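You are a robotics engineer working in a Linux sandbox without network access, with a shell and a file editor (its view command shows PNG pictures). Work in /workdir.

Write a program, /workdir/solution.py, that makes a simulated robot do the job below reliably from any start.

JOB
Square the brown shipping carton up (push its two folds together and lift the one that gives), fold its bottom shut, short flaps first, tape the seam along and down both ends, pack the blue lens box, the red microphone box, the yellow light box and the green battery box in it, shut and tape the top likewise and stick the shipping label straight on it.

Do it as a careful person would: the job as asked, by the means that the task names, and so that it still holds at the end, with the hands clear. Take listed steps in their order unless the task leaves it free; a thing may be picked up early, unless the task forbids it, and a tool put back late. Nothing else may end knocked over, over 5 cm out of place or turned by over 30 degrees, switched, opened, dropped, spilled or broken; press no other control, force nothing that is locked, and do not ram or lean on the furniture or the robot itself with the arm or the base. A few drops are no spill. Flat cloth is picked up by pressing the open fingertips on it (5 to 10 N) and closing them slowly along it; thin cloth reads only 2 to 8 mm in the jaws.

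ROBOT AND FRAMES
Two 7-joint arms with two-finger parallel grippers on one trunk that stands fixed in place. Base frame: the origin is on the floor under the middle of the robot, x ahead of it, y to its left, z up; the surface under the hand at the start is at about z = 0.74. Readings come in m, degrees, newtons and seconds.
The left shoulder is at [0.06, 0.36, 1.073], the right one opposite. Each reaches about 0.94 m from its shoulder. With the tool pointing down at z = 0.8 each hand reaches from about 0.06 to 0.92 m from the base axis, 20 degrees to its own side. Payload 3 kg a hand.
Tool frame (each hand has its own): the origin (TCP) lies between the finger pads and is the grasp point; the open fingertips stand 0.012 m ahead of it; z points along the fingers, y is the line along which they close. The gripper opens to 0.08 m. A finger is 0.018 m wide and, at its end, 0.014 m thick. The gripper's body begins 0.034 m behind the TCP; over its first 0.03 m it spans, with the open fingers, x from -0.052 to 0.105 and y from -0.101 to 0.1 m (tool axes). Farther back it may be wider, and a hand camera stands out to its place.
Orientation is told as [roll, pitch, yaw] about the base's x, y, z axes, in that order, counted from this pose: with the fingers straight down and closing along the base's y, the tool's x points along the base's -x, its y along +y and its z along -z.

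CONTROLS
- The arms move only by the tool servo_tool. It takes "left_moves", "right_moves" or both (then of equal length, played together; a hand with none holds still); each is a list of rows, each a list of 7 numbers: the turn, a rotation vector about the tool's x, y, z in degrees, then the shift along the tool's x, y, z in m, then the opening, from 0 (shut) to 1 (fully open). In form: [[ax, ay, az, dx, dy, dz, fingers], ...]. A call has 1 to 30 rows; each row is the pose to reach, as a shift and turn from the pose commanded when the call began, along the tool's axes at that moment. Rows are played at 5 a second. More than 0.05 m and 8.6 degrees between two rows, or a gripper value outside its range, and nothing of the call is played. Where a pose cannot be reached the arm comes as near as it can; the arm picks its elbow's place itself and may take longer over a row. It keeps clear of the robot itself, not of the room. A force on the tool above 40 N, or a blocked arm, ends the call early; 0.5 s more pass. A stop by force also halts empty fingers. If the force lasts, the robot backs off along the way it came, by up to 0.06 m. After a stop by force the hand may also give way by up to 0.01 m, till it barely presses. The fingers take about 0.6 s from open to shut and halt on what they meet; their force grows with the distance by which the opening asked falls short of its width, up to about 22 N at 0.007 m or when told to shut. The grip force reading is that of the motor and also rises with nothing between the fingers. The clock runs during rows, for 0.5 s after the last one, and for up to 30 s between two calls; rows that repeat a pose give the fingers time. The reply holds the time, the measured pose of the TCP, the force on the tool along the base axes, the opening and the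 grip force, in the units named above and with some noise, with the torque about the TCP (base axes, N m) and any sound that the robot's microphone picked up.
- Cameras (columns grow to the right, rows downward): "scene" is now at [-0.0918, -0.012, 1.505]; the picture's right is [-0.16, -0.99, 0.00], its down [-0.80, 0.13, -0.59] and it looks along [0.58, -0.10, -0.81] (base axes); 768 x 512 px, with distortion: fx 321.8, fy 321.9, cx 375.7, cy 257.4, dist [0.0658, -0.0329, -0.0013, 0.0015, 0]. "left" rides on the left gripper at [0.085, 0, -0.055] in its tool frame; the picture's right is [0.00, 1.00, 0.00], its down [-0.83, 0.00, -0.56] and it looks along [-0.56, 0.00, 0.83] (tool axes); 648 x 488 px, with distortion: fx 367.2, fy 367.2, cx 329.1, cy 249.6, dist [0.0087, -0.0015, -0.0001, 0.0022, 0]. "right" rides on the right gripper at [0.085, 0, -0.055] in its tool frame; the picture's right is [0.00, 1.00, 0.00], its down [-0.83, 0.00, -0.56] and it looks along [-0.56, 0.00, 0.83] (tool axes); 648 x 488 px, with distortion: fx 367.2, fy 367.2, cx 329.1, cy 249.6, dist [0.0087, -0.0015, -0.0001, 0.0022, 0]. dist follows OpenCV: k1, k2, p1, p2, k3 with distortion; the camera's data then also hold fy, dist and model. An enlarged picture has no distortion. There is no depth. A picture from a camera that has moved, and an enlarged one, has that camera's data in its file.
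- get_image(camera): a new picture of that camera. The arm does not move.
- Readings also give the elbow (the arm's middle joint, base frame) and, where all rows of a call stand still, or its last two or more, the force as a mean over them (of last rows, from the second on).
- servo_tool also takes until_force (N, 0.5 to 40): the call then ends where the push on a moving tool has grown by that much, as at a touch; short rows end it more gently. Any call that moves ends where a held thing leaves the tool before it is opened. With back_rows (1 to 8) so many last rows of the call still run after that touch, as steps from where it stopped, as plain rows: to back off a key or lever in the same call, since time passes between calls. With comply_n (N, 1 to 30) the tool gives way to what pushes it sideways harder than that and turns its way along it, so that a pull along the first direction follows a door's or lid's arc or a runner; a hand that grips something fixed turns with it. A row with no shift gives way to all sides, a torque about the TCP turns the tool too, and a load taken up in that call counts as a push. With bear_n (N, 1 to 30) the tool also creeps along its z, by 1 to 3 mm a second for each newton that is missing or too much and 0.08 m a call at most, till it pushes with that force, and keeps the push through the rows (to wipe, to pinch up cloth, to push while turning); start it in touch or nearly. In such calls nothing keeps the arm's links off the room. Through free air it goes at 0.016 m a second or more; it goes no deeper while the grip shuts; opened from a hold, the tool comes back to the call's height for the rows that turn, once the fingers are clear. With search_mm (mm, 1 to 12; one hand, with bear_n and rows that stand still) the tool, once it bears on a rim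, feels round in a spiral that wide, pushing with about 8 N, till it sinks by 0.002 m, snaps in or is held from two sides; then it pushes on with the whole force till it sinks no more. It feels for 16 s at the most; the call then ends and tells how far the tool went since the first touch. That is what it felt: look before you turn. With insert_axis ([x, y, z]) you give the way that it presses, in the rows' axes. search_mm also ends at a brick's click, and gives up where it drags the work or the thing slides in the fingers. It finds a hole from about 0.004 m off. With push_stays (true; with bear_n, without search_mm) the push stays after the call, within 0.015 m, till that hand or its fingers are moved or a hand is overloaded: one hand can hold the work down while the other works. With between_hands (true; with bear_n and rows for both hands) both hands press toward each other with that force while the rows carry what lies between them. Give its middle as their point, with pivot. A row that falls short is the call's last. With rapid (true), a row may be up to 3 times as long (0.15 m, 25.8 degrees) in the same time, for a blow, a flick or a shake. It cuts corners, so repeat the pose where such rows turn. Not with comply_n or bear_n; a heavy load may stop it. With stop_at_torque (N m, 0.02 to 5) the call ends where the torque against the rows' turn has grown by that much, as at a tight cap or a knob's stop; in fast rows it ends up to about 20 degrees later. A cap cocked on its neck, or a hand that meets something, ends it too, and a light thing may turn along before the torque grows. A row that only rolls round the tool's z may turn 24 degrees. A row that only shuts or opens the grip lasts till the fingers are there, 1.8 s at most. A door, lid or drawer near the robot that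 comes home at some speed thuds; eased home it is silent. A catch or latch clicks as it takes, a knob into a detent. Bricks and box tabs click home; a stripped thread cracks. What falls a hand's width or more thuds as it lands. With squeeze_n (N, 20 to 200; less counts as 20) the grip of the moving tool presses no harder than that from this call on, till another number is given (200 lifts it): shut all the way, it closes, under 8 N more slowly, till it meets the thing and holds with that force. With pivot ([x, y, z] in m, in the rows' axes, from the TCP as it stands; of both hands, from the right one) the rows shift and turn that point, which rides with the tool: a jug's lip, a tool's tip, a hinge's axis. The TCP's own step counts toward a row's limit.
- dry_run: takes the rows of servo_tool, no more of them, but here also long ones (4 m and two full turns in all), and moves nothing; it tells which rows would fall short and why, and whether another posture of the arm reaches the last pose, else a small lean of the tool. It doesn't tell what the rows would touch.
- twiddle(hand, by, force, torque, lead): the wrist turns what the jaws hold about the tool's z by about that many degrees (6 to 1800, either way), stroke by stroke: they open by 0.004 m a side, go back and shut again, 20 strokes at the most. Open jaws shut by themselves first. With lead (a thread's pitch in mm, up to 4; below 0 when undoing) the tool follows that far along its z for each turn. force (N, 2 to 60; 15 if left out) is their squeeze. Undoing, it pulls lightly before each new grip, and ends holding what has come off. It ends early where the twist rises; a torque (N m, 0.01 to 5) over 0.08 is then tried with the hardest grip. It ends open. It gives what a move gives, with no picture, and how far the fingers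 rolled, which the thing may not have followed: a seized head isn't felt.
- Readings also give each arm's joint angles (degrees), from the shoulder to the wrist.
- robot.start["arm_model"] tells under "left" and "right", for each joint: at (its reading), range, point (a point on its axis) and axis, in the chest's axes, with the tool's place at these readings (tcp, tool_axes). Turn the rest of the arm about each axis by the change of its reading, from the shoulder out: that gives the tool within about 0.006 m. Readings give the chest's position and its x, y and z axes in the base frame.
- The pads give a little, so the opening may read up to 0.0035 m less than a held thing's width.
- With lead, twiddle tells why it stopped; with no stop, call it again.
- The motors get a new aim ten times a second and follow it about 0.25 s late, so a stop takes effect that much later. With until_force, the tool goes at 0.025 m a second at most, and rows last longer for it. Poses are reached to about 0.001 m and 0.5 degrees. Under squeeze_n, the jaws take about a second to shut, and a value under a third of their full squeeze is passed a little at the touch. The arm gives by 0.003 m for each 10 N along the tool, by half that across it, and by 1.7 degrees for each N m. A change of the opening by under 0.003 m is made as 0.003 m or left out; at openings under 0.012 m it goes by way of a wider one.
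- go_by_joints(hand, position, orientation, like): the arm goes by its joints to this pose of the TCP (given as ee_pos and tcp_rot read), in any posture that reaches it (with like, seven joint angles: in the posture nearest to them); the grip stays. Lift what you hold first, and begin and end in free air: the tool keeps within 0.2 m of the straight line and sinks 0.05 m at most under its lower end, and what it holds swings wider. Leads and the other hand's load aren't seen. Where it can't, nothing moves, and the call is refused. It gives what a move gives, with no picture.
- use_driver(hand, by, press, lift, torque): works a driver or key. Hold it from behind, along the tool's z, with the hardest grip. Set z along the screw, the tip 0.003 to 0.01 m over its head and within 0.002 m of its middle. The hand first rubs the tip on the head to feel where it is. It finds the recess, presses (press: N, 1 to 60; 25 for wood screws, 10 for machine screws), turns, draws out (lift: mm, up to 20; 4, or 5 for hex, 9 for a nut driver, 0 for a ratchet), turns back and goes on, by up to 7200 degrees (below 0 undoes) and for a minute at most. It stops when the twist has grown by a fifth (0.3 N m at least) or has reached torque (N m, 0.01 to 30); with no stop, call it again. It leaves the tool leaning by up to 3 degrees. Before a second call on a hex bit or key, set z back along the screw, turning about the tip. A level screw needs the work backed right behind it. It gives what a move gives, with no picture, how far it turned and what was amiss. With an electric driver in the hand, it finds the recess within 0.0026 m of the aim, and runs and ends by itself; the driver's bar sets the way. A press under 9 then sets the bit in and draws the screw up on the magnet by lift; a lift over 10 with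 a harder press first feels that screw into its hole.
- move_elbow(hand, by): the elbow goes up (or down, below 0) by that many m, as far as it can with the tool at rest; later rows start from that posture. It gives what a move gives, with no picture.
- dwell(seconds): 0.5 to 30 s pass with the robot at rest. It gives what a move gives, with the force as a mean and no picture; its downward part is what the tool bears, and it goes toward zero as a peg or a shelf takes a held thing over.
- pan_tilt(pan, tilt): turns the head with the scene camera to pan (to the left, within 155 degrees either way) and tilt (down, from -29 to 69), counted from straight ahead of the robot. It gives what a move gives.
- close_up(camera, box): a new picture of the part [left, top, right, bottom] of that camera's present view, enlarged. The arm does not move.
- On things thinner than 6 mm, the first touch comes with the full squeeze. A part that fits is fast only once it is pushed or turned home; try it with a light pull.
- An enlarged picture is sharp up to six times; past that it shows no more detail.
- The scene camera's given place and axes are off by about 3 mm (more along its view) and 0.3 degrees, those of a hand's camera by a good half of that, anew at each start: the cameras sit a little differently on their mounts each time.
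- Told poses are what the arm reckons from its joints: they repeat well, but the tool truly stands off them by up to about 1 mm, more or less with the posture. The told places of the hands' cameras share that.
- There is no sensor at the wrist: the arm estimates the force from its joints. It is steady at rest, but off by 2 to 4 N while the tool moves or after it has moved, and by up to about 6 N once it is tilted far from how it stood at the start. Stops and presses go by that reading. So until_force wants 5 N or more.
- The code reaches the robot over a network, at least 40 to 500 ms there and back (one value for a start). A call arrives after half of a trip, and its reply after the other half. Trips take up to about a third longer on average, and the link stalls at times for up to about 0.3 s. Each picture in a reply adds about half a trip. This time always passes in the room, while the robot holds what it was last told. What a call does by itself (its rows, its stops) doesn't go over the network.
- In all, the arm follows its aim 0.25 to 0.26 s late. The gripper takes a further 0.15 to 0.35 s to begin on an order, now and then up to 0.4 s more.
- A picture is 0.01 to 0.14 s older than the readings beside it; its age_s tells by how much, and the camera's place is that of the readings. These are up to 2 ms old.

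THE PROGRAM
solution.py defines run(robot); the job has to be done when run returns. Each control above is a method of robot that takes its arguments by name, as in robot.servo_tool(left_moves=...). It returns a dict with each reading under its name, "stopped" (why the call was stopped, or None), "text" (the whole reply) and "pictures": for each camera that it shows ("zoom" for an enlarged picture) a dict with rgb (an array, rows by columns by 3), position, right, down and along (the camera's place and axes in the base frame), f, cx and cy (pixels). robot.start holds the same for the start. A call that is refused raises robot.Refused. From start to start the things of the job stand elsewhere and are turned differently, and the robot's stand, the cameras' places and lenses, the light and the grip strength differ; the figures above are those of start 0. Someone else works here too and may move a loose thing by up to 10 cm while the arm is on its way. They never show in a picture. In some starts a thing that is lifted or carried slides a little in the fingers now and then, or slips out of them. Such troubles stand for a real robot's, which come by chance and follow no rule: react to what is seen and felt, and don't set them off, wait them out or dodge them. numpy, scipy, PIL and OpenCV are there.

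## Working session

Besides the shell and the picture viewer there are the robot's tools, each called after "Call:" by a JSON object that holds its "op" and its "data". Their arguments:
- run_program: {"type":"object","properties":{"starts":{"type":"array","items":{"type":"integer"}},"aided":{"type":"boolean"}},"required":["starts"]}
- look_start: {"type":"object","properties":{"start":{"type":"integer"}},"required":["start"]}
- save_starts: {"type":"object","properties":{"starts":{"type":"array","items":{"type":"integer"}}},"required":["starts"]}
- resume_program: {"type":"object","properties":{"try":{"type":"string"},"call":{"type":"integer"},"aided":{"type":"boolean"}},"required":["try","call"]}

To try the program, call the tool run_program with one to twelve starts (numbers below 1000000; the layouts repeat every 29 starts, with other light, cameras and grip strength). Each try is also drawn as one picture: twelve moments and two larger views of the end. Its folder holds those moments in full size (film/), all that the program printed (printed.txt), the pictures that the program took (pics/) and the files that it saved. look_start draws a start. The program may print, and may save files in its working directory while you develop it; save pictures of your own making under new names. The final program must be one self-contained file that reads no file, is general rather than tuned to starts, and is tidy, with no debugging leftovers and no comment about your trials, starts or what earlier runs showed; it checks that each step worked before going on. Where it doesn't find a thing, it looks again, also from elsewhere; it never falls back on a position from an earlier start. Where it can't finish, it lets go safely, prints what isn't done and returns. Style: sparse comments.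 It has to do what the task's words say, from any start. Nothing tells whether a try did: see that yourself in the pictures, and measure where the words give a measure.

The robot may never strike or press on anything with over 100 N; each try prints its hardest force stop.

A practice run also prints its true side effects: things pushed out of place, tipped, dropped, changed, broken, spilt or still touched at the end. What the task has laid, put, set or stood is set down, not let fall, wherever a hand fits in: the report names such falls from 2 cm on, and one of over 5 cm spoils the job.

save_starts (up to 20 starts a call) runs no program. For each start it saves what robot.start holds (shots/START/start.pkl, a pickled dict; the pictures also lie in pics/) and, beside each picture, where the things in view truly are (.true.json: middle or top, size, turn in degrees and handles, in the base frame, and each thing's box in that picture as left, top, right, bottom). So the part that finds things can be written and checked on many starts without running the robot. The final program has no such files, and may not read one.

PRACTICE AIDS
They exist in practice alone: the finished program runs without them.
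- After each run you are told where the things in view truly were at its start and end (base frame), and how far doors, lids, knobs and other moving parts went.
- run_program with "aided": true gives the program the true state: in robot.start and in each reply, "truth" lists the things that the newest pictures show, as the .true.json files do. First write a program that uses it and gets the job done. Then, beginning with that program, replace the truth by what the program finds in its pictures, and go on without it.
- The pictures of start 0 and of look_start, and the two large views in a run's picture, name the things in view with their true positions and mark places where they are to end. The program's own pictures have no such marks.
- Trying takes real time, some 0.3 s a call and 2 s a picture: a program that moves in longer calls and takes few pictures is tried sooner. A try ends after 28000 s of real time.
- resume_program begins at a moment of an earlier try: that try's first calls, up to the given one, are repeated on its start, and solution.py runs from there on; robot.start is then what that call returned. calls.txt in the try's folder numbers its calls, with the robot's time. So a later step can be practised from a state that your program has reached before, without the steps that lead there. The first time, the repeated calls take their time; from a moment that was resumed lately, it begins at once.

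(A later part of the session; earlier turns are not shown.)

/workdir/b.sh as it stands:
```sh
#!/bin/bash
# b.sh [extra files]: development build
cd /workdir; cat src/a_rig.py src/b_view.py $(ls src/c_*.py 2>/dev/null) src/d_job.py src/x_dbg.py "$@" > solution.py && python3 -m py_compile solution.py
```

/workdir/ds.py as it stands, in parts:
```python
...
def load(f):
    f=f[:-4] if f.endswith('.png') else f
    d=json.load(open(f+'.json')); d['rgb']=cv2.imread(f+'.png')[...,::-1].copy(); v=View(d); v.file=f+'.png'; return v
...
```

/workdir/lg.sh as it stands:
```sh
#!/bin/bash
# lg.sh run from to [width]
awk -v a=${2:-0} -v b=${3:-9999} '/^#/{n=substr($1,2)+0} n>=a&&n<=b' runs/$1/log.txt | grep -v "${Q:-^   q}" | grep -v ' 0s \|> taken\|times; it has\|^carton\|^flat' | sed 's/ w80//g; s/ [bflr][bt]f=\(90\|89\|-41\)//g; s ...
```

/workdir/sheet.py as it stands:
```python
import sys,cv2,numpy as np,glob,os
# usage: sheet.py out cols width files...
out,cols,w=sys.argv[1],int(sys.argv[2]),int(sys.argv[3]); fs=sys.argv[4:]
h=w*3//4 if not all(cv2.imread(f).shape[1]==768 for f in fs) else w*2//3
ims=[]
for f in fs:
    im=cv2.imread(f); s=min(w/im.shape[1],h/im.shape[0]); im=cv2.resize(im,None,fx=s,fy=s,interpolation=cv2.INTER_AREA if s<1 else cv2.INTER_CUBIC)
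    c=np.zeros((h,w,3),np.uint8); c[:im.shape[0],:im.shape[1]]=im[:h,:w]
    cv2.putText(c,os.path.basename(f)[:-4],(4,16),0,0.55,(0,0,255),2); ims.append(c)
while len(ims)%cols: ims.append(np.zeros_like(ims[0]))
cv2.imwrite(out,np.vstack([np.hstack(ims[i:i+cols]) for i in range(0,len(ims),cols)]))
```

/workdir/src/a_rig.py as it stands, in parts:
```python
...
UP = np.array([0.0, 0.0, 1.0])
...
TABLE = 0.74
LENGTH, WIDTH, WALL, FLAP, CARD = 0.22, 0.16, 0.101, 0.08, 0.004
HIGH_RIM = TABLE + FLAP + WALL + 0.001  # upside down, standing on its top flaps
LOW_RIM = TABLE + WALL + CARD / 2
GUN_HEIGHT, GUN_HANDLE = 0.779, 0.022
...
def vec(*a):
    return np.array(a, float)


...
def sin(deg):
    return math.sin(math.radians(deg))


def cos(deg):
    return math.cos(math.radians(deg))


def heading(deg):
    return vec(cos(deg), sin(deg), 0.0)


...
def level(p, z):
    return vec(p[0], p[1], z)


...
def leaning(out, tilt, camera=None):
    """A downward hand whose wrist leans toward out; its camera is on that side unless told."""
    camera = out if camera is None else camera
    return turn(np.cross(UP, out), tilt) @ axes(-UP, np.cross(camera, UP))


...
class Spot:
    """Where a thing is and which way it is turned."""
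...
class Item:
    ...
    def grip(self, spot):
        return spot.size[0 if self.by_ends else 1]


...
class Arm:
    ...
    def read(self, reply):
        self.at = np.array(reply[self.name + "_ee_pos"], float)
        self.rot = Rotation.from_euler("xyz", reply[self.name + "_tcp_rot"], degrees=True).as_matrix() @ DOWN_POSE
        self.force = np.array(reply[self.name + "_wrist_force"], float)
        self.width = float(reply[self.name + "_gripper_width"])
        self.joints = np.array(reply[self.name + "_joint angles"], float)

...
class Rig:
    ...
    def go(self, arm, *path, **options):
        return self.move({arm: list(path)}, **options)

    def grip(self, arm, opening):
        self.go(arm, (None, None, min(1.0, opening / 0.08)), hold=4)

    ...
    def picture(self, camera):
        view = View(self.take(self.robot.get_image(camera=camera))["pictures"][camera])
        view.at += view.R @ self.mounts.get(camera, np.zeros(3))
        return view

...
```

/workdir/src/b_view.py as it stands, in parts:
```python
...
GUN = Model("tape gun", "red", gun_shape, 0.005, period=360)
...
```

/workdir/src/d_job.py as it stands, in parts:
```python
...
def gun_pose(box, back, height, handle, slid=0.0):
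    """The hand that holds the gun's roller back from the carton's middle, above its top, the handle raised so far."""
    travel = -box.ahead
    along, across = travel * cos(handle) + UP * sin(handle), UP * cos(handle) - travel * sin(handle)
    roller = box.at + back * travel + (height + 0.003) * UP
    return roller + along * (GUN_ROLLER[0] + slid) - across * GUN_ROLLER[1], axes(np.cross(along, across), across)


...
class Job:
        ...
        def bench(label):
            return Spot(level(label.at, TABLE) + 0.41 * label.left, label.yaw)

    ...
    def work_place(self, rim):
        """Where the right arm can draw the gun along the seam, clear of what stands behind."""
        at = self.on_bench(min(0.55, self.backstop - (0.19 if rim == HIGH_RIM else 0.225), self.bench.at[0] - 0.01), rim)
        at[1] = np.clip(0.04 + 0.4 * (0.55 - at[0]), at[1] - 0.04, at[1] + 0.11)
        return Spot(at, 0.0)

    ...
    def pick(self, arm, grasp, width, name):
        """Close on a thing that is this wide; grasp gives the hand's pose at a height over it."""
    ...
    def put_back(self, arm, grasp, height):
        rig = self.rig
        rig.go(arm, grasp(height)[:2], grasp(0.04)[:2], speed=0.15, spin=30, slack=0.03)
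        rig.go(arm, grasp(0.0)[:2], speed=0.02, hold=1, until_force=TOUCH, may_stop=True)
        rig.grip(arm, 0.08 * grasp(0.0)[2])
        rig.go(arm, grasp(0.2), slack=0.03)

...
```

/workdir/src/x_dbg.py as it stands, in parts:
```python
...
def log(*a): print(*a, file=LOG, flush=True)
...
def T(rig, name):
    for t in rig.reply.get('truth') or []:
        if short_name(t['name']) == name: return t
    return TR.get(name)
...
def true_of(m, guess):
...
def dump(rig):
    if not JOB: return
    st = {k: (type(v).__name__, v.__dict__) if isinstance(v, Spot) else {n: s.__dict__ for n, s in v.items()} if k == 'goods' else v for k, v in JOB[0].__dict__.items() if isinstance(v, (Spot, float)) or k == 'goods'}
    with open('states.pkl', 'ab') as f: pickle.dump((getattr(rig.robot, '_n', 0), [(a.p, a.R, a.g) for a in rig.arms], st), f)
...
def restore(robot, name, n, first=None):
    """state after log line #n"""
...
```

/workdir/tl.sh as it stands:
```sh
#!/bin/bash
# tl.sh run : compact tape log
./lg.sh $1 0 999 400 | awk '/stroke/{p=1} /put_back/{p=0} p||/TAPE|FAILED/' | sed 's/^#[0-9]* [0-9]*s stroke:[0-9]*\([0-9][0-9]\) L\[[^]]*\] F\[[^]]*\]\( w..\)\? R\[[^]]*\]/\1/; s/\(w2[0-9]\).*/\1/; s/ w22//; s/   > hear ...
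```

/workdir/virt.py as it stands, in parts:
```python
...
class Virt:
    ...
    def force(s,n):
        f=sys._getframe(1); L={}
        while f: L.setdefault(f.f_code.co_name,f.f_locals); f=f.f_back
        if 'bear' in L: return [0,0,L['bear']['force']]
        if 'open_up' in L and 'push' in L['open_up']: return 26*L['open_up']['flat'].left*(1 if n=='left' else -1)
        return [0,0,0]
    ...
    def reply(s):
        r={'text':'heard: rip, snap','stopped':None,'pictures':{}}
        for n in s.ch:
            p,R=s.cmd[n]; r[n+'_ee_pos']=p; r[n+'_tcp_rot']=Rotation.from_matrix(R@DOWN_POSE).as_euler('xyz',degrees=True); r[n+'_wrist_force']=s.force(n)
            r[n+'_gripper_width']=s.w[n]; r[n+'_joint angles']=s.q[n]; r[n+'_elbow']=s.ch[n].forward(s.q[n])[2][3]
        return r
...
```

```bash
cd /workdir && for r in 109 111 113 114 115; do echo $r; grep "SEE carton" runs/064_start$r/log.txt | sed 's/.*SEE carton//; s/from guess.*err//; s/(array.*)\,//' | tr -s ' ' | tr '\n' ';'; echo; ./lg.sh 064_start$r 0 999 200 | grep -A1 "pick:972" | grep -o "w22 g[0-9]*" | head -1; done; for r in 113 114 115; do ./tl.sh 064_start$r | sed 's/GUN/\nGUN/g' | cut -c1-600; done
```

```text
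109
 0.97 [ 0.1 -0.2 -1.8] 3.9); 0.98 [ 0.5 -0.5 -1.4] -1.3); 0.96 [ 0.3 -0.5 -0.5] -1.2); 0.94 [ 0.4 -0.4 -0.4] -1.0); 0.86 [ 0.3 -0.5 0.2] -1.1); 0.86 [ 0.2 -0.3 0.3] -1.0); 0.85 [ 0.3 -0.4 -0.5] -1.0); 0.98 [ 0.5 -0.5 -1.2] 3.9); 0.93 [ 0.4 -0.6 -1.3] 3.8); 0.95 [ 0.5 -0.4 -1.6] 3.6); 0.97 [ 0.5 -0.2 -0.8] 2.9); 0.97 [ 0.6 -0.3 -0.2] 2.9); 0.83 [ 0.7 -0.3 -0.1] 2.8); 0.93 [ 0.3 -0.3 -0. ] 2.7); 0.86 [ 0.8 -0.5 -0.1] 2.6); 0.86 [ 0.8 -0.3 -0.1] 2.6); 0.86 [ 0.2 -0.4 -0. ] 2.6);
w22 g22
111
 0.96 [-0.3 0.8 -0.6] 2.7); 0.97 [-0.7 1.1 -0.3] -1.7); 0.95 [-0.3 0.8 -0.9] -2.0); 0.97 [ 0.4 0.9 -0.3] -2.1); 0.94 [-0.4 1.1 -0.2] -2.0); 0.86 [-0.7 0.7 -0.6] -1.8); 0.97 [ 0.3 0.6 -0.6] 2.8); 1.00 [ 0.1 1.2 -1. ] 2.6); 0.99 [-0.4 1. -0.4] 2.6); 0.97 [-0.3 1.5 -0.7] 1.9); 0.97 [-0.1 1.2 -0.2] 1.7); 0.92 [0. 0.7 0.2] 1.7); 0.84 [ 0.4 0.9 -0.2] 1.6);
w22 g42
113
 0.97 [-0.4 -0.7 -1.2] 3.9); 0.94 [-0.4 -0.7 -0.8] -1.4); 0.95 [-0.1 -1.6 -0.1] -1.2); 0.90 [-0.4 -0.7 -0.2] -1.3); 0.83 [-0.5 -1. 0.2] -1.1); 0.99 [-0.5 -0.1 -1.2] 3.3); 0.96 [-0.9 -0.4 -1.1] 3.1); 0.95 [-0.3 -0. -0.6] 3.3); 0.96 [-0.4 -0.2 0. ] 2.7); 0.97 [-0.4 -0.8 -0.2] 2.8); 0.91 [-0.5 -0.4 0.1] 2.3); 0.86 [-0. -0.6 -0.2] 2.4);
w22 g37
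114
 0.96 [-0.5 -0.7 -0.2] 2.6); 0.94 [-0.8 0.6 0.4] -1.1); 0.89 [-0.7 0.7 -0.5] -2.4); 0.95 [-0.2 0.8 -0.1] -2.5); 0.89 [-0.2 0.4 -0.3] -2.3); 0.99 [-0.4 -0. 0.2] 2.2); 0.99 [-0.6 0.7 0.1] 2.1); 0.99 [-0.4 0.4 -0.4] 2.2); 0.96 [-0.7 0.6 0.5] 1.2); 0.96 [-0.4 0.6 0.2] 1.3); 0.95 [-0.3 0.2 0.3] 1.2); 0.89 [-0.1 0.5 -0.2] 1.2);
w22 g43
115
 0.96 [-0.6 0.4 0.8] 2.5); 0.97 [-0.8 0. 0.4] -1.8); 0.95 [-0. -0.3 0.2] -3.4); 0.96 [-0.1 0.4 -0.1] -3.4); 0.84 [-0.1 0.2 0.4] -3.1); 0.99 [-0.6 0.6 0.9] 1.9); 0.96 [-0.7 0.9 0. ] 1.9); 0.97 [-0.9 0.6 0.5] 1.8); 0.95 [-0. 0.4 0.7] 0.3); 0.95 [-0.3 0.6 0.1] 0.3); 0.93 [-0.1 0.9 0.4] 0.5); 0.88 [-0.4 1. -0.2] 0.5);
w22 g31
48 F[1,1,-2] 50 F[1,1,-1] 51 F[-1,1,-2] 51 F[0,1,-1] 51 F[0,1,-2] 
GUN [189.5 147. ] 53 F[0,1,-3] 55 F[1,0,-3] <rip, rip 57 F[1,0,-3] 57 F[1,0,6] 59 F[2,1,7] <rip, rip 60 F[0,1,8] 62 F[-1,0,6] 62 F[0,0,6] 63 F[2,1,8] <rip, rip 63 F[1,1,5] <rip, rip 65 F[0,0,-2] 66 F[-3,2,-3] <rip, rip 69 F[-1,1,-3] <snap 72 F[-1,3,-2] 73 F[0,0,-2] TAPE [1. 1.] TAPE [1. 1.] 48 F[1,0,-1] 50 F[0,3,-1] 51 F[1,1,-3] 51 F[1,1,-2] 
GUN [194.5 150. ] 53 F[0,2,-2] 55 F[1,0,-2] <rip, rip 57 F[1,1,-2] 57 F[1,2,7] 59 F[2,0,8] <rip, rip 60 F[0,2,10] 62 F[0,3,9] 62 F[1,3,9] 63 F[2,2,8] <rip, rip, rip 63 F[1,1,5] <rip, rip 65 F[1,1,-2] 66 F[-6,1,-2] <rip, rip 69 F[-4,0,-2] <snap 72 F[0,2,-2] TAPE [1. 1.] TAPE [1. 1.] 
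48 F[2,1,-4] 50 F[2,1,-3] 51 F[1,0,-5] 51 F[1,1,-5] 
GUN [197. 152.] 53 F[3,0,-5] 55 F[2,1,-4] <rip, rip 57 F[2,1,-5] 57 F[2,1,3] <rip, rip 60 F[2,1,5] 62 F[2,0,5] 62 F[2,0,4] 63 F[4,3,7] <rip, rip 63 F[2,2,4] <rip, rip 65 F[2,1,-3] 66 F[-1,1,-5] <rip, rip 69 F[0,2,-5] <snap 72 F[1,2,-4] 73 F[0,1,-5] TAPE [1. 1.] TAPE [1. 1.] 48 F[1,1,-2] 50 F[0,2,-4] 51 F[2,1,-3] 
GUN [196.5 153. ] 53 F[0,2,-4] 55 F[2,2,-3] <rip, rip 57 F[2,2,-3] 57 F[3,2,4] 59 F[4,1,6] <rip, rip 60 F[3,1,6] 63 F[3,0,6] <rip, rip, rip 63 F[1,1,3] <rip, rip 65 F[0,2,-2] 66 F[-4,1,-3] <rip, rip 69 F[-1,2,-4] <snap 72 F[1,2,-6] 73 F[1,2,-4] TAPE [1. 1.] TAPE [1. 1.] 
48 F[-1,-2,-6] 50 F[-1,-2,-5] 51 F[0,-2,-5] 
GUN [200.5 155. ] 53 F[1,-2,-4] 55 F[0,-2,-4] <rip, rip 57 F[0,-2,-4] 57 F[2,-3,4] 59 F[2,-2,5] <rip, rip 60 F[0,-3,5] 62 F[2,-2,5] 62 F[2,-2,4] 63 F[1,-1,5] <rip, rip 63 F[0,-4,0] <rip, rip 65 F[2,-2,-4] 66 F[-3,-2,-6] <rip, rip 69 F[-3,-2,-5] <snap 72 F[1,-2,-4] 73 F[1,-3,-5] TAPE [1. 1.] TAPE [1. 1.] 48 F[-1,-2,-4] 50 F[1,-2,-5] 51 F[0,-2,-4] 51 F[-1,-2,-4] 51 F[0,-2,-4] 
GUN [197. 153.5] 53 F[1,0,-3] 55 F[0,-2,-6] <rip, rip 57 F[0,-2,-6] 57 F[0,-2,5] <rip 57 F[0,-2,4] 59 F[1,-3,6] <rip, rip 60 F[0,-2,6] 62 F[-1,-1,6] 63 F[2,-2,6] <rip, rip, rip 63 F[-1,-2,0] <rip, rip 65 F[-1,-3,-6] 66 F[-4,-2,-4] <rip, rip 69 F[-2,-2,-4] <snap 72 F[-1,-1,-4] 73 F[0,-2,-5] TAPE [1. 1.] TAPE [1. 1.] 
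```

```bash
cd /workdir && cat > dev/h6.py <<'E'
def _run(robot):
    job = restore(robot, '064_start109', 88); rig = job.rig; right = job.right; box = job.box; end = LENGTH / 2
    rig.picture('right')
    def rel():
        g = T(rig, 'red tape gun'); return (1000 * right.rot.T @ (vec(*g['centre']) - right.at)).round(1)
    for phi, speed in ((97, .012), (109, .012), (90, .012), (97, .04), (109, .04), (116, .012)):
        rig.go(right, gun_pose(box, -end - 0.027, -0.035, phi), speed=0.08, hold=4)
        F0, T0 = right.force.copy(), np.array(rig.reply['right_ft_torque']); out = []
        for push in (3, 6, 9, 13, 18) if speed < .02 else (10, 18):
            rig.heard.clear()
            rig.go(right, gun_pose(box, -end - 0.012 + push / 1000, -0.035, phi), speed=speed, hold=3)
            d = right.force - F0
            out.append('%d: F%.1f,%.1f T%.2f w%.1f %s' % (push, d[0], d[2], (np.array(rig.reply['right_ft_torque']) - T0)[1], right.width * 1000, ' '.join(h[7:] for h in rig.heard)))
        r = rel(); rig.heard.clear()
        rig.go(right, gun_pose(box, -end - 0.04, -0.035, phi), speed=0.04, hold=3)
        print(phi, speed, ' | '.join(out), r, rel(), right.width, rig.heard)
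E
./b.sh dev/h6.py; sed -n 86,89p runs/064_start109/calls.txt | cut -c1-120
```

```text
86 155.2 s servo_tool
87 155.4 s get_image
88 158.4 s servo_tool
89 163.2 s servo_tool
```

Call:
{"op": "resume_program", "data": {"try": "064_start109", "call": 87, "aided": true}}

```text
start 109: the program ran to its end; ended at 233 s after 39 calls; force stops 0; side effects: tape gun is still touched; gear carton back bottom is still touched; gear carton front bottom is still touched; picture: runs/065_start109/film.png
truly, at the start (base frame, m): brown shipping carton middle [0.5, 0.129, 0.742], turned -86.0 degrees; blue lens box middle [0.594, 0.415, 0.766], turned -89.0 degrees; brown shipping carton inside top [0.456, 0.126, 0.823], turned -86.0 degrees; red microphone box middle [0.562, 0.329, 0.76], turned -5.0 degrees; yellow light box middle [0.461, 0.425, 0.759], turned 0.0 degrees; green battery box middle [0.439, 0.336, 0.758], turned -8.0 degrees; shipping label middle [0.538, -0.367, 0.825], turned -93.0 degrees; shallow goods tray middle [0.513, 0.378, 0.747], turned -93.0 degrees; brown shipping carton back wall middle [0.512, -0.031, 0.751], turned to 178.0 degrees (shut 90.0, open 0.0); brown shipping carton back top flap middle [0.603, -0.024, 0.751], turned to 0.0 degrees (shut 90.0, open 0.0); brown shipping carton back bottom flap middle [0.421, -0.037, 0.751], turned to 0.0 degrees (shut 90.0, open 0.0); brown shipping carton front top flap middle [0.592, 0.135, 0.742], turned to 0.0 degrees (shut 90.0, open 0.0); brown shipping carton left wall middle [0.498, 0.159, 0.748], turned to 2.0 degrees (shut 90.0, open 0.0); brown shipping carton left top flap middle [0.585, 0.165, 0.748], turned to 0.0 degrees (shut 90.0, open 0.0); brown shipping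 carton front bottom flap middle [0.409, 0.122, 0.742], turned to 0.0 degrees (shut 90.0, open 0.0); brown shipping carton left bottom flap middle [0.411, 0.153, 0.748], turned to 0.0 degrees (shut 90.0, open 0.0)
truly, at the end (base frame, m): brown shipping carton middle [0.553, 0.122, 0.871], turned -180.0 degrees; blue lens box middle [0.594, 0.415, 0.766], turned -89.0 degrees; red microphone box middle [0.562, 0.329, 0.76], turned -5.0 degrees; yellow light box middle [0.461, 0.425, 0.759], turned 0.0 degrees; green battery box middle [0.439, 0.336, 0.758], turned -8.0 degrees; red tape gun middle [0.798, 0.04, 0.981], turned 177.0 degrees; brown shipping carton front bottom flap middle [0.553, 0.082, 0.922], turned to 90.4 degrees (shut 90.0, open 0.0); brown shipping carton left bottom flap middle [0.621, 0.042, 0.916], turned to 93.4 degrees (shut 90.0, open 0.0); brown shipping carton left wall middle [0.662, 0.04, 0.871], turned to 87.6 degrees (shut 90.0, open 0.0); brown shipping carton front top flap middle [0.553, 0.122, 0.78], turned to 0.1 degrees (shut 90.0, open 0.0); brown shipping carton left top flap middle [0.662, 0.04, 0.784], turned to -0.0 degrees (shut 90.0, open 0.0); carton leaflet middle [0.875, 0.167, 0.873], turned -81.0 degrees; shallow goods tray middle [0.513, 0.378, 0.747], turned -93.0 degrees
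truly, parts that move: brown shipping carton back wall turns from 90 (shut) to 0 (open) degrees: 178 at the start, 45 to 178 on the way, 92.4 at the end; brown shipping carton back top flap turns from 90 (shut) to 0 (open) degrees: 0 at the start, 0 to 1 on the way, 0.9 at the end; brown shipping carton back bottom flap turns from 90 (shut) to 0 (open) degrees: 0 at the start, -1.4 to 90.3 on the way, 90.3 at the end; brown shipping carton front top flap turns from 90 (shut) to 0 (open) degrees: 0 at the start, 0 to 0.6 on the way, 0.1 at the end; brown shipping carton left wall turns from 90 (shut) to 0 (open) degrees: 2 at the start, 2 to 135 on the way, 87.6 at the end; brown shipping carton left top flap turns from 90 (shut) to 0 (open) degrees: 0 at the start, 0 to 0 on the way, -0 at the end; brown shipping carton front bottom flap turns from 90 (shut) to 0 (open) degrees: 0 at the start, -1.5 to 90.4 on the way, 90.4 at the end; brown shipping carton left bottom flap turns from 90 (shut) to 0 (open) degrees: 0 at the start, 0 to 172 on the way, 93.4 at the end
97 0.012 3: F3.9,-0.2 T-0.42 w22.4  | 6: F2.7,0.4 T-0.48 w22.8  | 9: F4.2,-0.6 T-0.58 w22.8 rip | 13: F4.9,-1.2 T-0.63 w23.1  | 18: F5.1,0.8 T-0.70 w23.8  [-28.4  19.5   2.1] [-31.1  16.2   3. ] 0.0221 []
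109 0.012 3: F7.2,-0.5 T-0.58 w22.4  | 6: F6.3,-1.3 T-0.56 w22.8 rip | 9: F7.2,-1.5 T-0.62 w23.1  | 13: F7.4,-1.2 T-0.56 w23.5  | 18: F6.5,0.3 T-0.53 w24.1  [-30.1  20.2   1.9] [-34.7  16.2   2. ] 0.0221 []
90 0.012 3: F3.2,-0.5 T-0.79 w22.4  | 6: F2.4,-0.1 T-0.75 w22.8 rip | 9: F2.6,-0.6 T-0.77 w23.1  | 13: F3.2,0.0 T-0.70 w23.5  | 18: F3.9,0.8 T-0.76 w23.8  [-32.7  19.2   2.3] [-36.1  16.    2.2] 0.0221 []
97 0.04 10: F5.6,-0.5 T-0.57 w23.1  | 18: F5.9,-0.6 T-0.55 w24.1  [-35.5  19.7   2.7] [-39.   16.    1.8] 0.0221 []
109 0.04 10: F5.9,-0.1 T-0.57 w23.5  | 18: F5.7,-0.6 T-0.69 w24.5  [-38.3  21.    1.8] [-42.8  16.4   2. ] 0.0221 []
116 0.012 3: F5.2,-1.5 T-0.43 w23.1  | 6: F5.9,-0.2 T-0.49 w23.5  | 9: F6.2,-1.2 T-0.51 w23.8  | 13: F7.2,0.6 T-0.46 w24.1  | 18: F6.9,0.2 T-0.50 w24.8  [-41.6  22.5   2.2] [-46.   16.8   1.6] 0.0221 []
```

```bash
cd /workdir && for d in runs/0[4-6]*; do [ -f $d/log.txt ] && g=$(grep "pick" $d/log.txt | grep -o "w22 g[0-9]*" | head -1) && [ -n "$g" ] && echo "${d##*start}:${g##*g}"; done | sort -u -t: -k1,1n | tr '\n' ' '; echo; for r in 061_start104 056_start90 061_start110 061_start102; do [ -d runs/$r ] && echo $r && ./tl.sh $r | sed 's/GUN/\nGUN/g' | cut -c1-420; done; ls runs | grep start90
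```

```text
90:21 95:21 96:37 99:27 100:45 101:38 102:31 103:37 104:29 105:29 109:22 110:22 111:42 113:37 114:43 115:31 
061_start104
 FAILED the tape gun has slid in the fingers 48 F[2,-2,-2] 50 F[3,-2,-2] 51 F[3,-1,-2] 
GUN [187. 145.] 53 F[3,-2,-4] 55 F[4,-2,-5] <rip, rip 57 F[4,-2,-5] 57 F[4,-3,3] <rip 59 F[5,-3,6] <rip, rip 60 F[3,-2,7] 62 F[4,-2,8] 62 F[4,-2,7] 63 F[5,-2,8] <rip, rip 63 F[3,-2,2] <rip, rip 64 F[-1,-2,-2] <rip 64 F[0,-3,-3] <rip 68 F[0,-2,-3] <snap 71 F[1,-2,-2] 72 F[1,-3,-3] TAPE [1. 1.] TAPE [1. 1.] 48 F[3,-5,-2] 50 F[3,-4,-3] 51 F[3,-3,-3] 51 F[3,-4,-3] 
GUN [186.5 145.5] 53 F[3,-4,-3] <rip, rip 57 F[3,-4,-3] 57 F[3,-3,4] <rip 59 F[3,-1,6] <rip, rip 60 F[2,-1,6] 62 F[3,-2,7] 62 F[3,-2,6] 63 F[5,-1,7] <rip, rip, rip 63 F[4,-2,0] <rip, rip 64 F[-2,-3,-1] <rip 64 F[-1,-2,-3] <rip 68 F[-1,-3,-5] <snap 71 F[3,-3,-2] 72 F[2,-2,-3] TAPE [1. 1.] TAPE [1. 1.] 
056_start90
 TAPE [1. 1.] TAPE [1. 1.] TAPE [1. 1.] TAPE [1. 1.] 
061_start110
48 F[3,-1,-3] 50 F[2,-1,-3] 51 F[1,-1,-2] 
GUN [194. 150.] 53 F[1,-1,-3] 55 F[3,-1,-3] <rip, rip, rip 57 F[3,-1,-3] 57 F[2,0,4] 59 F[1,-1,6] <rip, rip 60 F[1,0,7] 62 F[1,-1,6] 63 F[2,-2,6] <rip, rip 63 F[2,-2,3] <rip, rip 64 F[-3,-1,-1] <rip 64 F[-1,-1,-3] <rip 68 F[-1,-1,-2] <snap 71 F[2,-2,-2] TAPE [1. 1.] TAPE [1. 1.] 48 F[2,-2,-2] 50 F[1,-1,-3] 51 F[1,-1,-2] 51 F[1,-1,-3] 51 F[1,-1,-2] 
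GUN [193. 149.5] 53 F[2,-1,-2] 55 F[2,-1,-3] <rip, rip 57 F[2,-1,-3] 57 F[3,0,5] <rip 59 F[3,-2,8] <rip, rip 60 F[2,-2,7] 62 F[2,-1,7] 62 F[2,-1,6] 63 F[2,-1,5] w23 <rip, rip 63 F[1,-2,1] <rip, rip 64 F[-4,-1,-1] <rip, rip 64 F[0,0,-4] w23 <rip, snap, rip 68 F[-1,-1,-3] w23 <snap 71 F[0,-1,-3] 72 F[0,-2,-3] TAPE [1. 1.] TAPE [1. 1.] 
061_start102
48 F[-1,-4,-1] 50 F[1,-1,-2] 51 F[-2,-2,-1] 51 F[-1,-3,-1] 51 F[-2,-3,-1] 
GUN [198. 153.] 53 F[-1,-2,-1] 55 F[1,-2,-2] <rip, rip 57 F[1,-2,-2] 57 F[0,-2,4] 59 F[-1,-1,8] <rip, rip 60 F[-1,-3,9] 62 F[-1,-2,8] 63 F[1,-3,8] <rip, rip 63 F[1,-1,3] <rip, rip 64 F[-4,-2,-2] <rip 64 F[-6,-1,-2] <rip 68 F[-3,-2,-1] <snap 71 F[-1,-2,-3] 72 F[-1,-3,-4] TAPE [1. 1.] TAPE [1. 1.] FAILED the tape gun has slid in the fingers 48 F[-1,-2,-3] 50 F[0,-2,-2] 51 F[-1,-2,-2] 
GUN [199.5 154. ] 53 F[-1,-1,-1] 55 F[0,-2,-2] <rip, rip 57 F[1,-2,-2] 57 F[0,-2,6] <rip 59 F[0,-2,9] <rip, rip 60 F[0,-3,7] 62 F[1,-2,7] 63 F[2,-4,8] <rip, rip, rip 63 F[1,-3,4] <rip, rip 64 F[-9,-2,9] 64 F[-22,-7,17] w26 68 F[-1,-2,0] w23 > stopped in row 7 (right hand): the force on the tool passed its limit at 40 N <snap 48 F[0,-3,0] 50 F[0,-4,-2] 51 F[-2,-2,-1] 
GUN [194. 150.] 53 F[-2,-3,-1] 55 F[0,-1,-1] <rip, rip 57 F[0,-1,-2] 57 F[0,-3,-2] 57 F[-2,-2,3] 57 F[-1,-2,7] 59 F[2,-4,10] <rip, rip 60 F[-1,-2,8] 62 F[-1,-2,10] 62 F[0,-2,8] 63 F[2,-3,9] <rip, rip 63 F[0,-2,2] <rip, rip, rip 64 F[-8,-2,8] 64 F[-16,-7,17] w26 68 F[-1,-2,0] w23 > stopped in row 10 (right hand): the force on the tool passed its limit at 43 N <snap 48 F[-2,-2,0] 50 F[1,-3,-2] 51 F[-1,-2,-4] 51 F[-2,-2
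GUN [199. 154.5] 53 F[0,-1,-3] 55 F[0,-3,-3] <rip, rip 57 F[0,-3,-3] 57 F[1,-5,5] <rip 59 F[1,-1,7] <rip, rip 60 F[-1,-2,8] 62 F[-2,-1,7] 62 F[0,-2,7] 63 F[0,-4,8] <rip, rip, rip 63 F[-1,-2,3] <rip, rip 64 F[-6,-2,0] <rip 64 F[-3,-1,-4] <rip, snap, rip, snap, rip 68 F[-4,-1,-3] <snap 71 F[-1,-2,-3] 72 F[1,-2,-2] TAPE [1. 1.] TAPE [1. 1.] 
050_start90
051_start90
052_start90
053_start90
054_start90
055_start90
056_start90
```

```bash
cd /workdir && cat > dev/h6.py <<'E'
def _run(robot):
    job = restore(robot, '064_start109', 88); rig = job.rig; right = job.right; box = job.box; end = LENGTH / 2
    rig.picture('right')
    def rel():
        g = T(rig, 'red tape gun'); return (1000 * right.rot.T @ (vec(*g['centre']) - right.at)).round(0)
    def P(push, h, phi): return gun_pose(box, -end - 0.012 + push / 1000, h / 1000, phi)
    for i, (name, phi, opening, calls) in enumerate(VAR):
        p, R = gun_pose(box, -end - 0.027, 0.1, 97)
        if i:
            rig.go(right, (p - 0.25 * box.left, R), speed=0.15)
            gun = job.gun
            def grasp(lift): return gun.at + lift * UP, leaning(-gun.ahead, 0), 0.6
            job.put_back(right, grasp, 0.33)
            gun = true_of(GUN, None); rig.go(right, grasp(0.04)); job.pick(right, grasp, GUN_HANDLE, 'gun')
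            rig.go(right, grasp(0.05)[:1], speed=0.05); rig.go(right, grasp(0.3)[:1], speed=0.1)
            rig.go(right, (p - 0.25 * box.left, R), (p,), speed=0.15, spin=30)
        rig.go(right, P(-15, calls[0][1][0][1], phi), speed=0.08)
        if opening: rig.grip(right, opening / 1000)
        r0 = rel(); out = []
        for speed, pts in calls:
            rig.heard.clear()
            rig.go(right, *[P(*q, phi) for q in pts], speed=speed, hold=3)
            out.append('%s g%.0f' % (''.join(h[7:] for h in rig.heard).replace('rip', 'R').replace(', ', '') or '-', rig.reply['right_gripper_force']))
        rig.go(right, P(-15, pts[-1][1], phi), speed=0.04); r1 = rel(); rig.heard.clear()
        if opening: rig.grip(right, 0)
        rig.go(right, (p, R), speed=0.08)
        print(name, phi, opening, ' | '.join(out), r0, r1, rig.heard)
ramp = [(.025, [(3, -47), (4.5, -39)]), (.025, [(8, -22)]), (.025, [(10, -9)])]
stair = [(.025, [(7, -47)]), (.025, [(7, -30), (12, -30)]), (.025, [(12, -12), (17, -12)])]
down = [(.025, [(7, -10)]), (.025, [(10, -30)]), (.025, [(13, -45)])]
tap = [(.2, [(-12, -46), (10, -46)]), (.2, [(-12, -46), (-12, -28), (-12, -28), (10, -28)]), (.2, [(-12, -28), (-12, -8), (-12, -8), (10, -8)])]
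VAR = [('ramp', 97, 0, ramp), ('ramp', 82, 0, ramp), ('ramp', 109, 0, ramp), ('stair', 109, 0, stair), ('down', 109, 0, down), ('tap', 100, 0, tap),
       ('stair', 109, 18, stair), ('down', 109, 18, down), ('tap', 100, 18, tap)]
E
./b.sh dev/h6.py
```

```text
(no output)
```

Call:
{"op": "resume_program", "data": {"try": "064_start109", "call": 87, "aided": true}}

```text
start 109: the program ran to its end; ended at 564 s after 159 calls; force stops 0; side effects: tape gun is still touched; gear carton back bottom is still touched; gear carton front bottom is still touched; picture: runs/066_start109/film.png
truly, at the start (base frame, m): brown shipping carton middle [0.5, 0.129, 0.742], turned -86.0 degrees; blue lens box middle [0.594, 0.415, 0.766], turned -89.0 degrees; brown shipping carton inside top [0.456, 0.126, 0.823], turned -86.0 degrees; red microphone box middle [0.562, 0.329, 0.76], turned -5.0 degrees; yellow light box middle [0.461, 0.425, 0.759], turned 0.0 degrees; green battery box middle [0.439, 0.336, 0.758], turned -8.0 degrees; shipping label middle [0.538, -0.367, 0.825], turned -93.0 degrees; shallow goods tray middle [0.513, 0.378, 0.747], turned -93.0 degrees; brown shipping carton back wall middle [0.512, -0.031, 0.751], turned to 178.0 degrees (shut 90.0, open 0.0); brown shipping carton back top flap middle [0.603, -0.024, 0.751], turned to 0.0 degrees (shut 90.0, open 0.0); brown shipping carton back bottom flap middle [0.421, -0.037, 0.751], turned to 0.0 degrees (shut 90.0, open 0.0); brown shipping carton front top flap middle [0.592, 0.135, 0.742], turned to 0.0 degrees (shut 90.0, open 0.0); brown shipping carton left wall middle [0.498, 0.159, 0.748], turned to 2.0 degrees (shut 90.0, open 0.0); brown shipping carton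 left top flap middle [0.585, 0.165, 0.748], turned to 0.0 degrees (shut 90.0, open 0.0); brown shipping carton front bottom flap middle [0.409, 0.122, 0.742], turned to 0.0 degrees (shut 90.0, open 0.0); brown shipping carton left bottom flap middle [0.411, 0.153, 0.748], turned to 0.0 degrees (shut 90.0, open 0.0)
truly, at the end (base frame, m): blue lens box middle [0.594, 0.415, 0.766], turned -89.0 degrees; brown shipping carton inside top [0.553, 0.04, 0.916], turned -180.0 degrees; yellow light box middle [0.461, 0.425, 0.759], turned 0.0 degrees; green battery box middle [0.439, 0.336, 0.758], turned -8.0 degrees; brown shipping carton right bottom flap middle [0.478, 0.038, 0.917], turned to 92.2 degrees (shut 90.0, open 0.0); red tape gun middle [0.75, 0.041, 1.153], turned 175.0 degrees; brown shipping carton back bottom flap middle [0.546, -0.002, 0.924], turned to 86.8 degrees (shut 90.0, open 0.0); brown shipping carton front bottom flap middle [0.553, 0.081, 0.924], turned to 87.2 degrees (shut 90.0, open 0.0); brown shipping carton right wall middle [0.438, 0.039, 0.871], turned to 87.6 degrees (shut 90.0, open 0.0); brown shipping carton left bottom flap middle [0.621, 0.041, 0.916], turned to 93.2 degrees (shut 90.0, open 0.0); brown shipping carton right top flap middle [0.438, 0.039, 0.784], turned to 0.1 degrees (shut 90.0, open 0.0); brown shipping carton left wall middle [0.661, 0.04, 0.871], turned to 87.6 degrees (shut 90.0, open 0.0); shallow goods tray middle [0.513, 0.378, 0.747], turned -93.0 degrees; carton leaflet middle [0.875, 0.167, 0.873], turned -81.0 degrees
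truly, parts that move: brown shipping carton back wall turns from 90 (shut) to 0 (open) degrees: 178 at the start, 92.4 to 178 on the way, 92.4 at the end; brown shipping carton back top flap turns from 90 (shut) to 0 (open) degrees: 0 at the start, 0 to 1.5 on the way, 1.3 at the end; brown shipping carton back bottom flap turns from 90 (shut) to 0 (open) degrees: 0 at the start, 0 to 90.3 on the way, 86.8 at the end; brown shipping carton front top flap turns from 90 (shut) to 0 (open) degrees: 0 at the start, -0.5 to 0.2 on the way, -0.5 at the end; brown shipping carton left wall turns from 90 (shut) to 0 (open) degrees: 2 at the start, 2 to 87.6 on the way, 87.6 at the end; brown shipping carton left top flap turns from 90 (shut) to 0 (open) degrees: 0 at the start, 0 to 0 on the way, 0 at the end; brown shipping carton front bottom flap turns from 90 (shut) to 0 (open) degrees: 0 at the start, 0 to 90.4 on the way, 87.2 at the end; brown shipping carton left bottom flap turns from 90 (shut) to 0 (open) degrees: 0 at the start, 0 to 93.4 on the way, 93.2 at the end
ramp 97 0 - g22 | - g22 | R g22 [-28.  16.   2.] [-31.  17.   2.] ['heard: snap']
ramp 82 0 R g22 | - g22 | R g22 [-30.  16.   2.] [-31.  16.   2.] ['heard: snap']
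ramp 109 0 R g22 | - g22 | - g22 [-31.  16.   2.] [-32.  16.   2.] ['heard: snap']
stair 109 0 R g22 | R g22 | - g23 [-30.  17.   1.] [-33.  16.   1.] ['heard: snap']
down 109 0 R g22 | R g22 | R g22 [-31.  16.   2.] [-33.  16.   2.] ['heard: snap']
tap 100 0 R g22 | R g22 | R g22 [-31.  16.   2.] [-36.  16.   1.] ['heard: snap']
stair 109 18 - g14 | - g15 | - g22 [-31.  16.   2.] [-35.  17.   2.] []
down 109 18 - g16 | - g16 | - g17 [-31.  17.   1.] [-33.  17.   2.] []
tap 100 18 R g14 | - g15 | - g17 [-31.  16.   2.] [-36.  16.   1.] ['heard: snap']
```

```bash
cd /workdir && cat runs/062_start109/printed.txt | cut -c1-200; grep -A1 "GUN" runs/064_start109/log.txt | grep -c GUN; ./lg.sh 064_start109 0 999 250 | grep "tape:100[03]" | grep -o "gun.*t[0-9]" | cut -c1-40; python3 sheet.py /tmp/s.png 2 648 $(grep -l . runs/064_start109/pics/*_right.png | sed -n '9p;10p')
```

```text
0 0 0.15 [(1, [-0.09, 0.34, -0.44]), (8, [-0.11, 0.19, -0.45])]
0 0 0.06 [(1, [-0.1, 0.51, -0.16]), (1, [-0.2, 0.56, -0.27])]
0.004 0 0.15 [(1, [-0.03, 0.47, -0.3]), (2, [0.11, 0.48, -0.34])]
0.007 0 0.15 [(1, [-0.37, 0.09, -0.29]), (1, [-0.27, 0.41, -0.14])]
0 -0.004 0.15 [(1, [-0.19, 0.35, -0.14]), (5, [-0.22, 0.44, -0.16])]
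0 0.004 0.15 [(0, [-0.13, 0.11, -0.25]), (7, [-0.02, 0.17, -0.27])]
0 -0.008 0.15 [(1, [0.09, 0.45, -0.26]), (12, [-0.14, 0.37, -0.16])]
0.004 0 0.24 [(1, [0.0, 0.27, -0.42]), (5, [0.03, 0.34, -0.28])]
0.007 0 0.24 [(1, [0.0, 0.25, -0.14]), (3, [-0.16, 0.06, -0.08])]
-0.005 0 0.05 [(16, [-0.16, 0.01, -0.23]), (18, [-0.24, 0.24, -0.18])]
18
gun[.485,-.24,.828] y-4 t1
gun[.486,-.24,1.079] y-4 t1
gun[.487,-.241,.828] y-4 t1
gun[.488,-.242,1.079] y-4 t1
gun[.49,-.241,.828] y-3 t2
gun[.49,-.243,1.078] y-4 t3
gun[.491,-.242,.828] y-3 t3
gun[.491,-.244,1.077] y-4 t4
gun[.492,-.243,.829] y-3 t1
gun[.492,-.244,1.078] y-3 t2
gun[.494,-.244,.828] y-3 t1
gun[.494,-.245,1.079] y-3 t1
```

View /tmp/s.png

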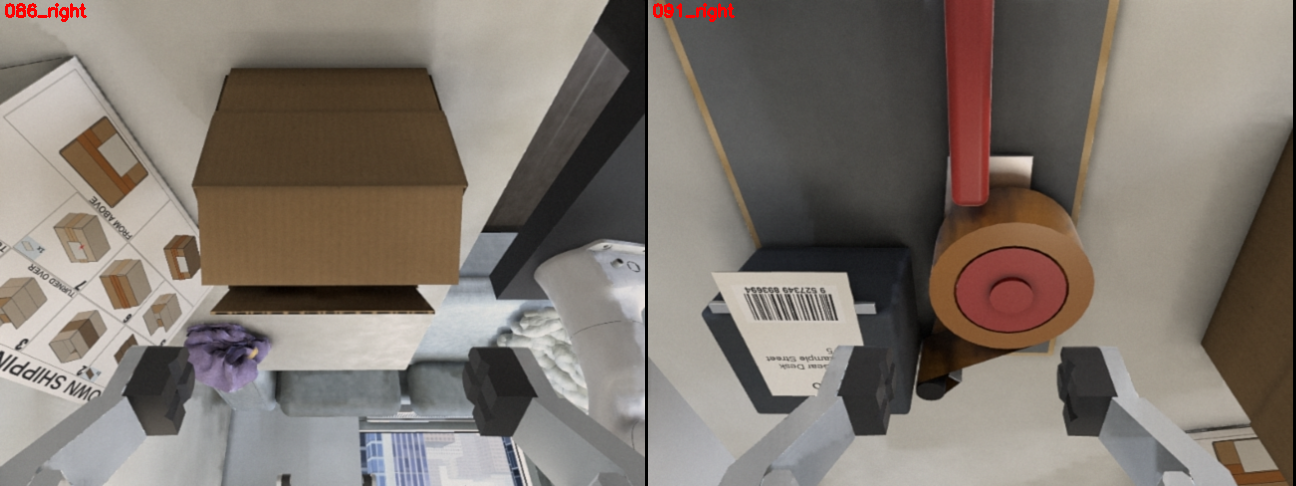

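```bash
cd /workdir && sed -n 1,30p virt.py | cut -c1-220; cat back.json | cut -c1-400
```

```text
"""virt.py LAYOUT [run] : kinematic dry run of the job"""
import sys, json, glob, pickle, re
for f in ('src/a_rig.py','src/b_view.py','src/d_job.py'): exec(compile(open(f).read(),f,'exec'))
if 'Chain' not in globals(): exec(open('dev/kin.py').read())
np.set_printoptions(precision=3, suppress=True, linewidth=200)
def segd(a,b,c,d,n=9):
    t=np.linspace(0,1,n)[:,None]; return np.linalg.norm((a+(b-a)*t)[:,None]-(c+(d-c)*t)[None],axis=2).min()
def caps(C,q,side):
    at,R,p,s=C.forward(q); W=p[5]; ax=s[5]*side*-1
    fore=-s[4]*np.sign((W-p[3])@-s[4])
    e5=W-0.384*fore
    return dict(elbow=(p[2],p[3],.06),fore=(e5,W-.2*fore,.055),fore2=(W-.2*fore+.03*ax,W+.08*ax,.045),wrist=(W+.07*ax,W,.05),j7=(at-.26*R[:,2],at-.11*R[:,2],.048),
                hand=(at-.067*R[:,2]-.075*R[:,1],at-.067*R[:,2]+.075*R[:,1],.03),cam=(at-.065*R[:,2],at-.065*R[:,2]+.09*R[:,0],.02))
def gap(ch,q):
    A,B=caps(ch['left'],q['left'],1),caps(ch['right'],q['right'],-1)
    return min((segd(a[0],a[1],b[0],b[1])-a[2]-b[2],i+'-'+j) for i,a in A.items() for j,b in B.items())
class Virt:
    Refused=KeyError
    def __init__(s,i):
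        d=s.d=pickle.load(open(f'shots/{i}/start.pkl','rb')); s.start=d
        s.ch={n:Chain(d['arm_model'][n],np.array(d['chest position']),d['chest axes']) for n in ('left','right')}
        s.q={n:np.array(d[n+'_joint angles'],float) for n in s.ch}; s.cmd={n:s.ch[n].forward(s.q[n])[:2] for n in s.ch}; s.w={n:.08 for n in s.ch}
        s.start=dict(d,**s.reply()); s.rec=[]
    def where(s):
        f=sys._getframe(1)
        while f and not isinstance(f.f_locals.get('self'),Job): f=f.f_back
        g=f.f_back; 
        return '%s:%d'%(f.f_code.co_name,f.f_lineno)
    def force(s,n):
        f=sys._getframe(1); L={}
{"0": 0.2070000000000001, "1": 0.17400000000000007, "2": 0.24900000000000014, "3": 0.15900000000000006, "4": 0.2190000000000001, "5": 0.18900000000000008, "6": 0.22200000000000011, "7": 0.14700000000000005, "8": 0.2130000000000001, "9": 0.13500000000000004, "10": 0.23100000000000012, "11": 0.22200000000000011, "12": 0.14700000000000005, "13": 0.22500000000000012, "14": 0.23100000000000012, "15": 0
```

```bash
cd /workdir && cat > leaf.py <<'E'
import sys,json,glob
for f in ('src/a_rig.py','src/b_view.py','src/d_job.py'): exec(open(f).read())
BACKS=json.load(open('back.json'))
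def things(i):
    T={}
    for f in glob.glob(f'shots/{i}/pics/*.true.json')+glob.glob(f'shots/{i+29}/pics/*.true.json')+glob.glob(f'shots/{i}/*.true.json'):
        d=json.load(open(f)); 
        for t in (d if isinstance(d,list) else d.get('things',[])): T[t['name']]=t
    return T
def box_pts(x,y,z): return np.array(list(product(np.linspace(*x,3),np.linspace(*y,7),np.linspace(*z,3))))
HAND=np.vstack([box_pts((-.022,.022),(-.1,.1),(-.1,-.034)),box_pts((-.052,-.03),(-.018,.018),(-.08,-.045)),box_pts((.075,.11),(-.022,.022),(-.08,-.05))]+
  [np.array([[.045*cos(a),.045*sin(a),z] for a in range(0,360,30)]) for z in (-.11,-.18,-.25)]+
  [np.array([[-.0663+.054*cos(a),s*.027+.054*sin(a),z] for a in range(0,360,20)]) for z in (-.025,.025) for s in (1,)])
for i in range(29):
    T=things(i)
    if 'carton leaflet' not in T or 'shipping label' not in T: print(i,'?',end=' | '); continue
    t=T['shipping label']; lab=Spot(vec(*t['centre']),t['yaw']+90); j=Job.__new__(Job)
    j.bench=Spot(level(lab.at,TABLE)+.41*lab.left,lab.yaw); j.backstop=j.bench.at[0]+BACKS[str(i)]
    L=T['carton leaflet']; c=vec(*L['centre']); a=heading(L['yaw']+90); up=a*sin(27)+UP*cos(27); side=np.cross(UP,a); n=np.cross(side,up)
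    out=[]
    for rim in (HIGH_RIM,LOW_RIM):
        box=j.work_place(rim)
        for phi in (97,109,115):
            p,R=gun_pose(box,-.11-.024,-.043,phi)
            P=p+HAND@R.T-c
            d=np.linalg.norm(np.column_stack([np.maximum(np.abs(P@side)-.21,0),np.maximum(np.abs(P@up)-.15,0),np.maximum(-(P@n)*np.sign(n@a),0)]),axis=1).min()
            out.append(round(d*1000))
    print(i,out,end=' | ')
E
python3 leaf.py; python3 - <<'E'
import json,glob
f=glob.glob('/workdir/shots/0/pics/*scene.true.json')[0]; d=json.load(open(f)); 
print([t for t in (d if isinstance(d,list) else d['things']) if 'leaf' in t['name']])
E
```

```text
0 ? | 1 ? | 2 ? | 3 ? | 4 ? | 5 ? | 6 ? | 7 [64, 27, 11, 59, 23, 6] | 8 ? | 9 ? | 10 [92, 62, 46, 56, 26, 10] | 11 ? | 12 ? | 13 ? | 14 [100, 63, 46, 64, 27, 10] | 15 ? | 16 [106, 79, 63, 70, 44, 27] | 17 ? | 18 ? | 19 ? | 20 ? | 21 ? | 22 [115, 87, 71, 80, 51, 35] | 23 ? | 24 ? | 25 ? | 26 ? | 27 [53, 20, 3, 48, 14, 0] | 28 [96, 72, 62, 72, 49, 38] | []
```

```bash
cd /workdir && python3 - <<'E'
import glob,re,json
L={}
for f in glob.glob('runs/0[4-6]*/log.txt'):
    s=int(re.search(r'start(\d+)',f).group(1)); m=re.search(r'leaflet\[([^\]]*)\] y(-?\d+)',open(f).read())
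    if m: L[s%29]=dict(centre=eval(m.group(1)),yaw=int(m.group(2)))
for f in glob.glob('shots/*/pics/*.true.json'):
    d=json.load(open(f)); s=int(f.split('/')[1])
    for t in (d if isinstance(d,list) else d['things']):
        if 'leaflet' in t['name']: L.setdefault(s%29,dict(centre=t['centre'],yaw=t['yaw']))
json.dump(L,open('leaflets.json','w')); print(sorted(L))
E
sed -i "s/    T=things(i)/    T=things(i); LF=json.load(open('leaflets.json'))\n    if str(i) in LF: T['carton leaflet']=LF[str(i)]/; s/(97,109,115)/(97,108)/; s/-.11-.024/-.11-.022/" leaf.py; python3 leaf.py
```

```text
[1, 3, 4, 5, 6, 7, 8, 9, 10, 11, 12, 14, 15, 16, 17, 18, 20, 21, 22, 23, 26, 27, 28]
0 ? | 1 [75, 53, 66, 44] | 2 ? | 3 [135, 101, 99, 65] | 4 [79, 45, 43, 9] | 5 [237, 214, 201, 178] | 6 [102, 70, 66, 34] | 7 [65, 32, 61, 27] | 8 [67, 34, 34, 1] | 9 [113, 91, 98, 76] | 10 [93, 67, 58, 31] | 11 [93, 59, 58, 24] | 12 [71, 38, 67, 34] | 13 ? | 14 [101, 67, 66, 32] | 15 [72, 39, 70, 36] | 16 [107, 84, 71, 48] | 17 [73, 40, 41, 8] | 18 [82, 49, 79, 46] | 19 ? | 20 [78, 55, 46, 24] | 21 [182, 149, 146, 113] | 22 [117, 92, 81, 56] | 23 [90, 56, 71, 37] | 24 ? | 25 ? | 26 [55, 25, 49, 19] | 27 [55, 25, 49, 19] | 28 [98, 76, 74, 52] | 
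```

```bash
cd /workdir && python3 - <<'E'
s=open('dev/h6.py').read()
s=s[:s.index('ramp = [')]+'''
zig = [(.025, [(4, -41), (7, -45)]), (.025, [(5, -22), (10, -33)]), (.025, [(8, -1), (13, -12)])]
down = [(.025, [(4, -6), (6, -15)]), (.025, [(9, -33)]), (.025, [(11, -44)])]
VAR = [('zig', 104, 0, zig), ('zig', 97, 0, zig), ('down', 97, 0, down), ('zig', 104, 16.3, zig), ('zig', 109, 16.3, zig), ('down', 104, 16.3, down), ('zig', 97, 16.3, zig),
       ('zig', 104, 17, zig), ('zig', 109, 17, zig), ('down', 104, 17, down)]
'''
open('dev/h6.py','w').write(s)
E
./b.sh dev/h6.py
```

```text
(no output)
```

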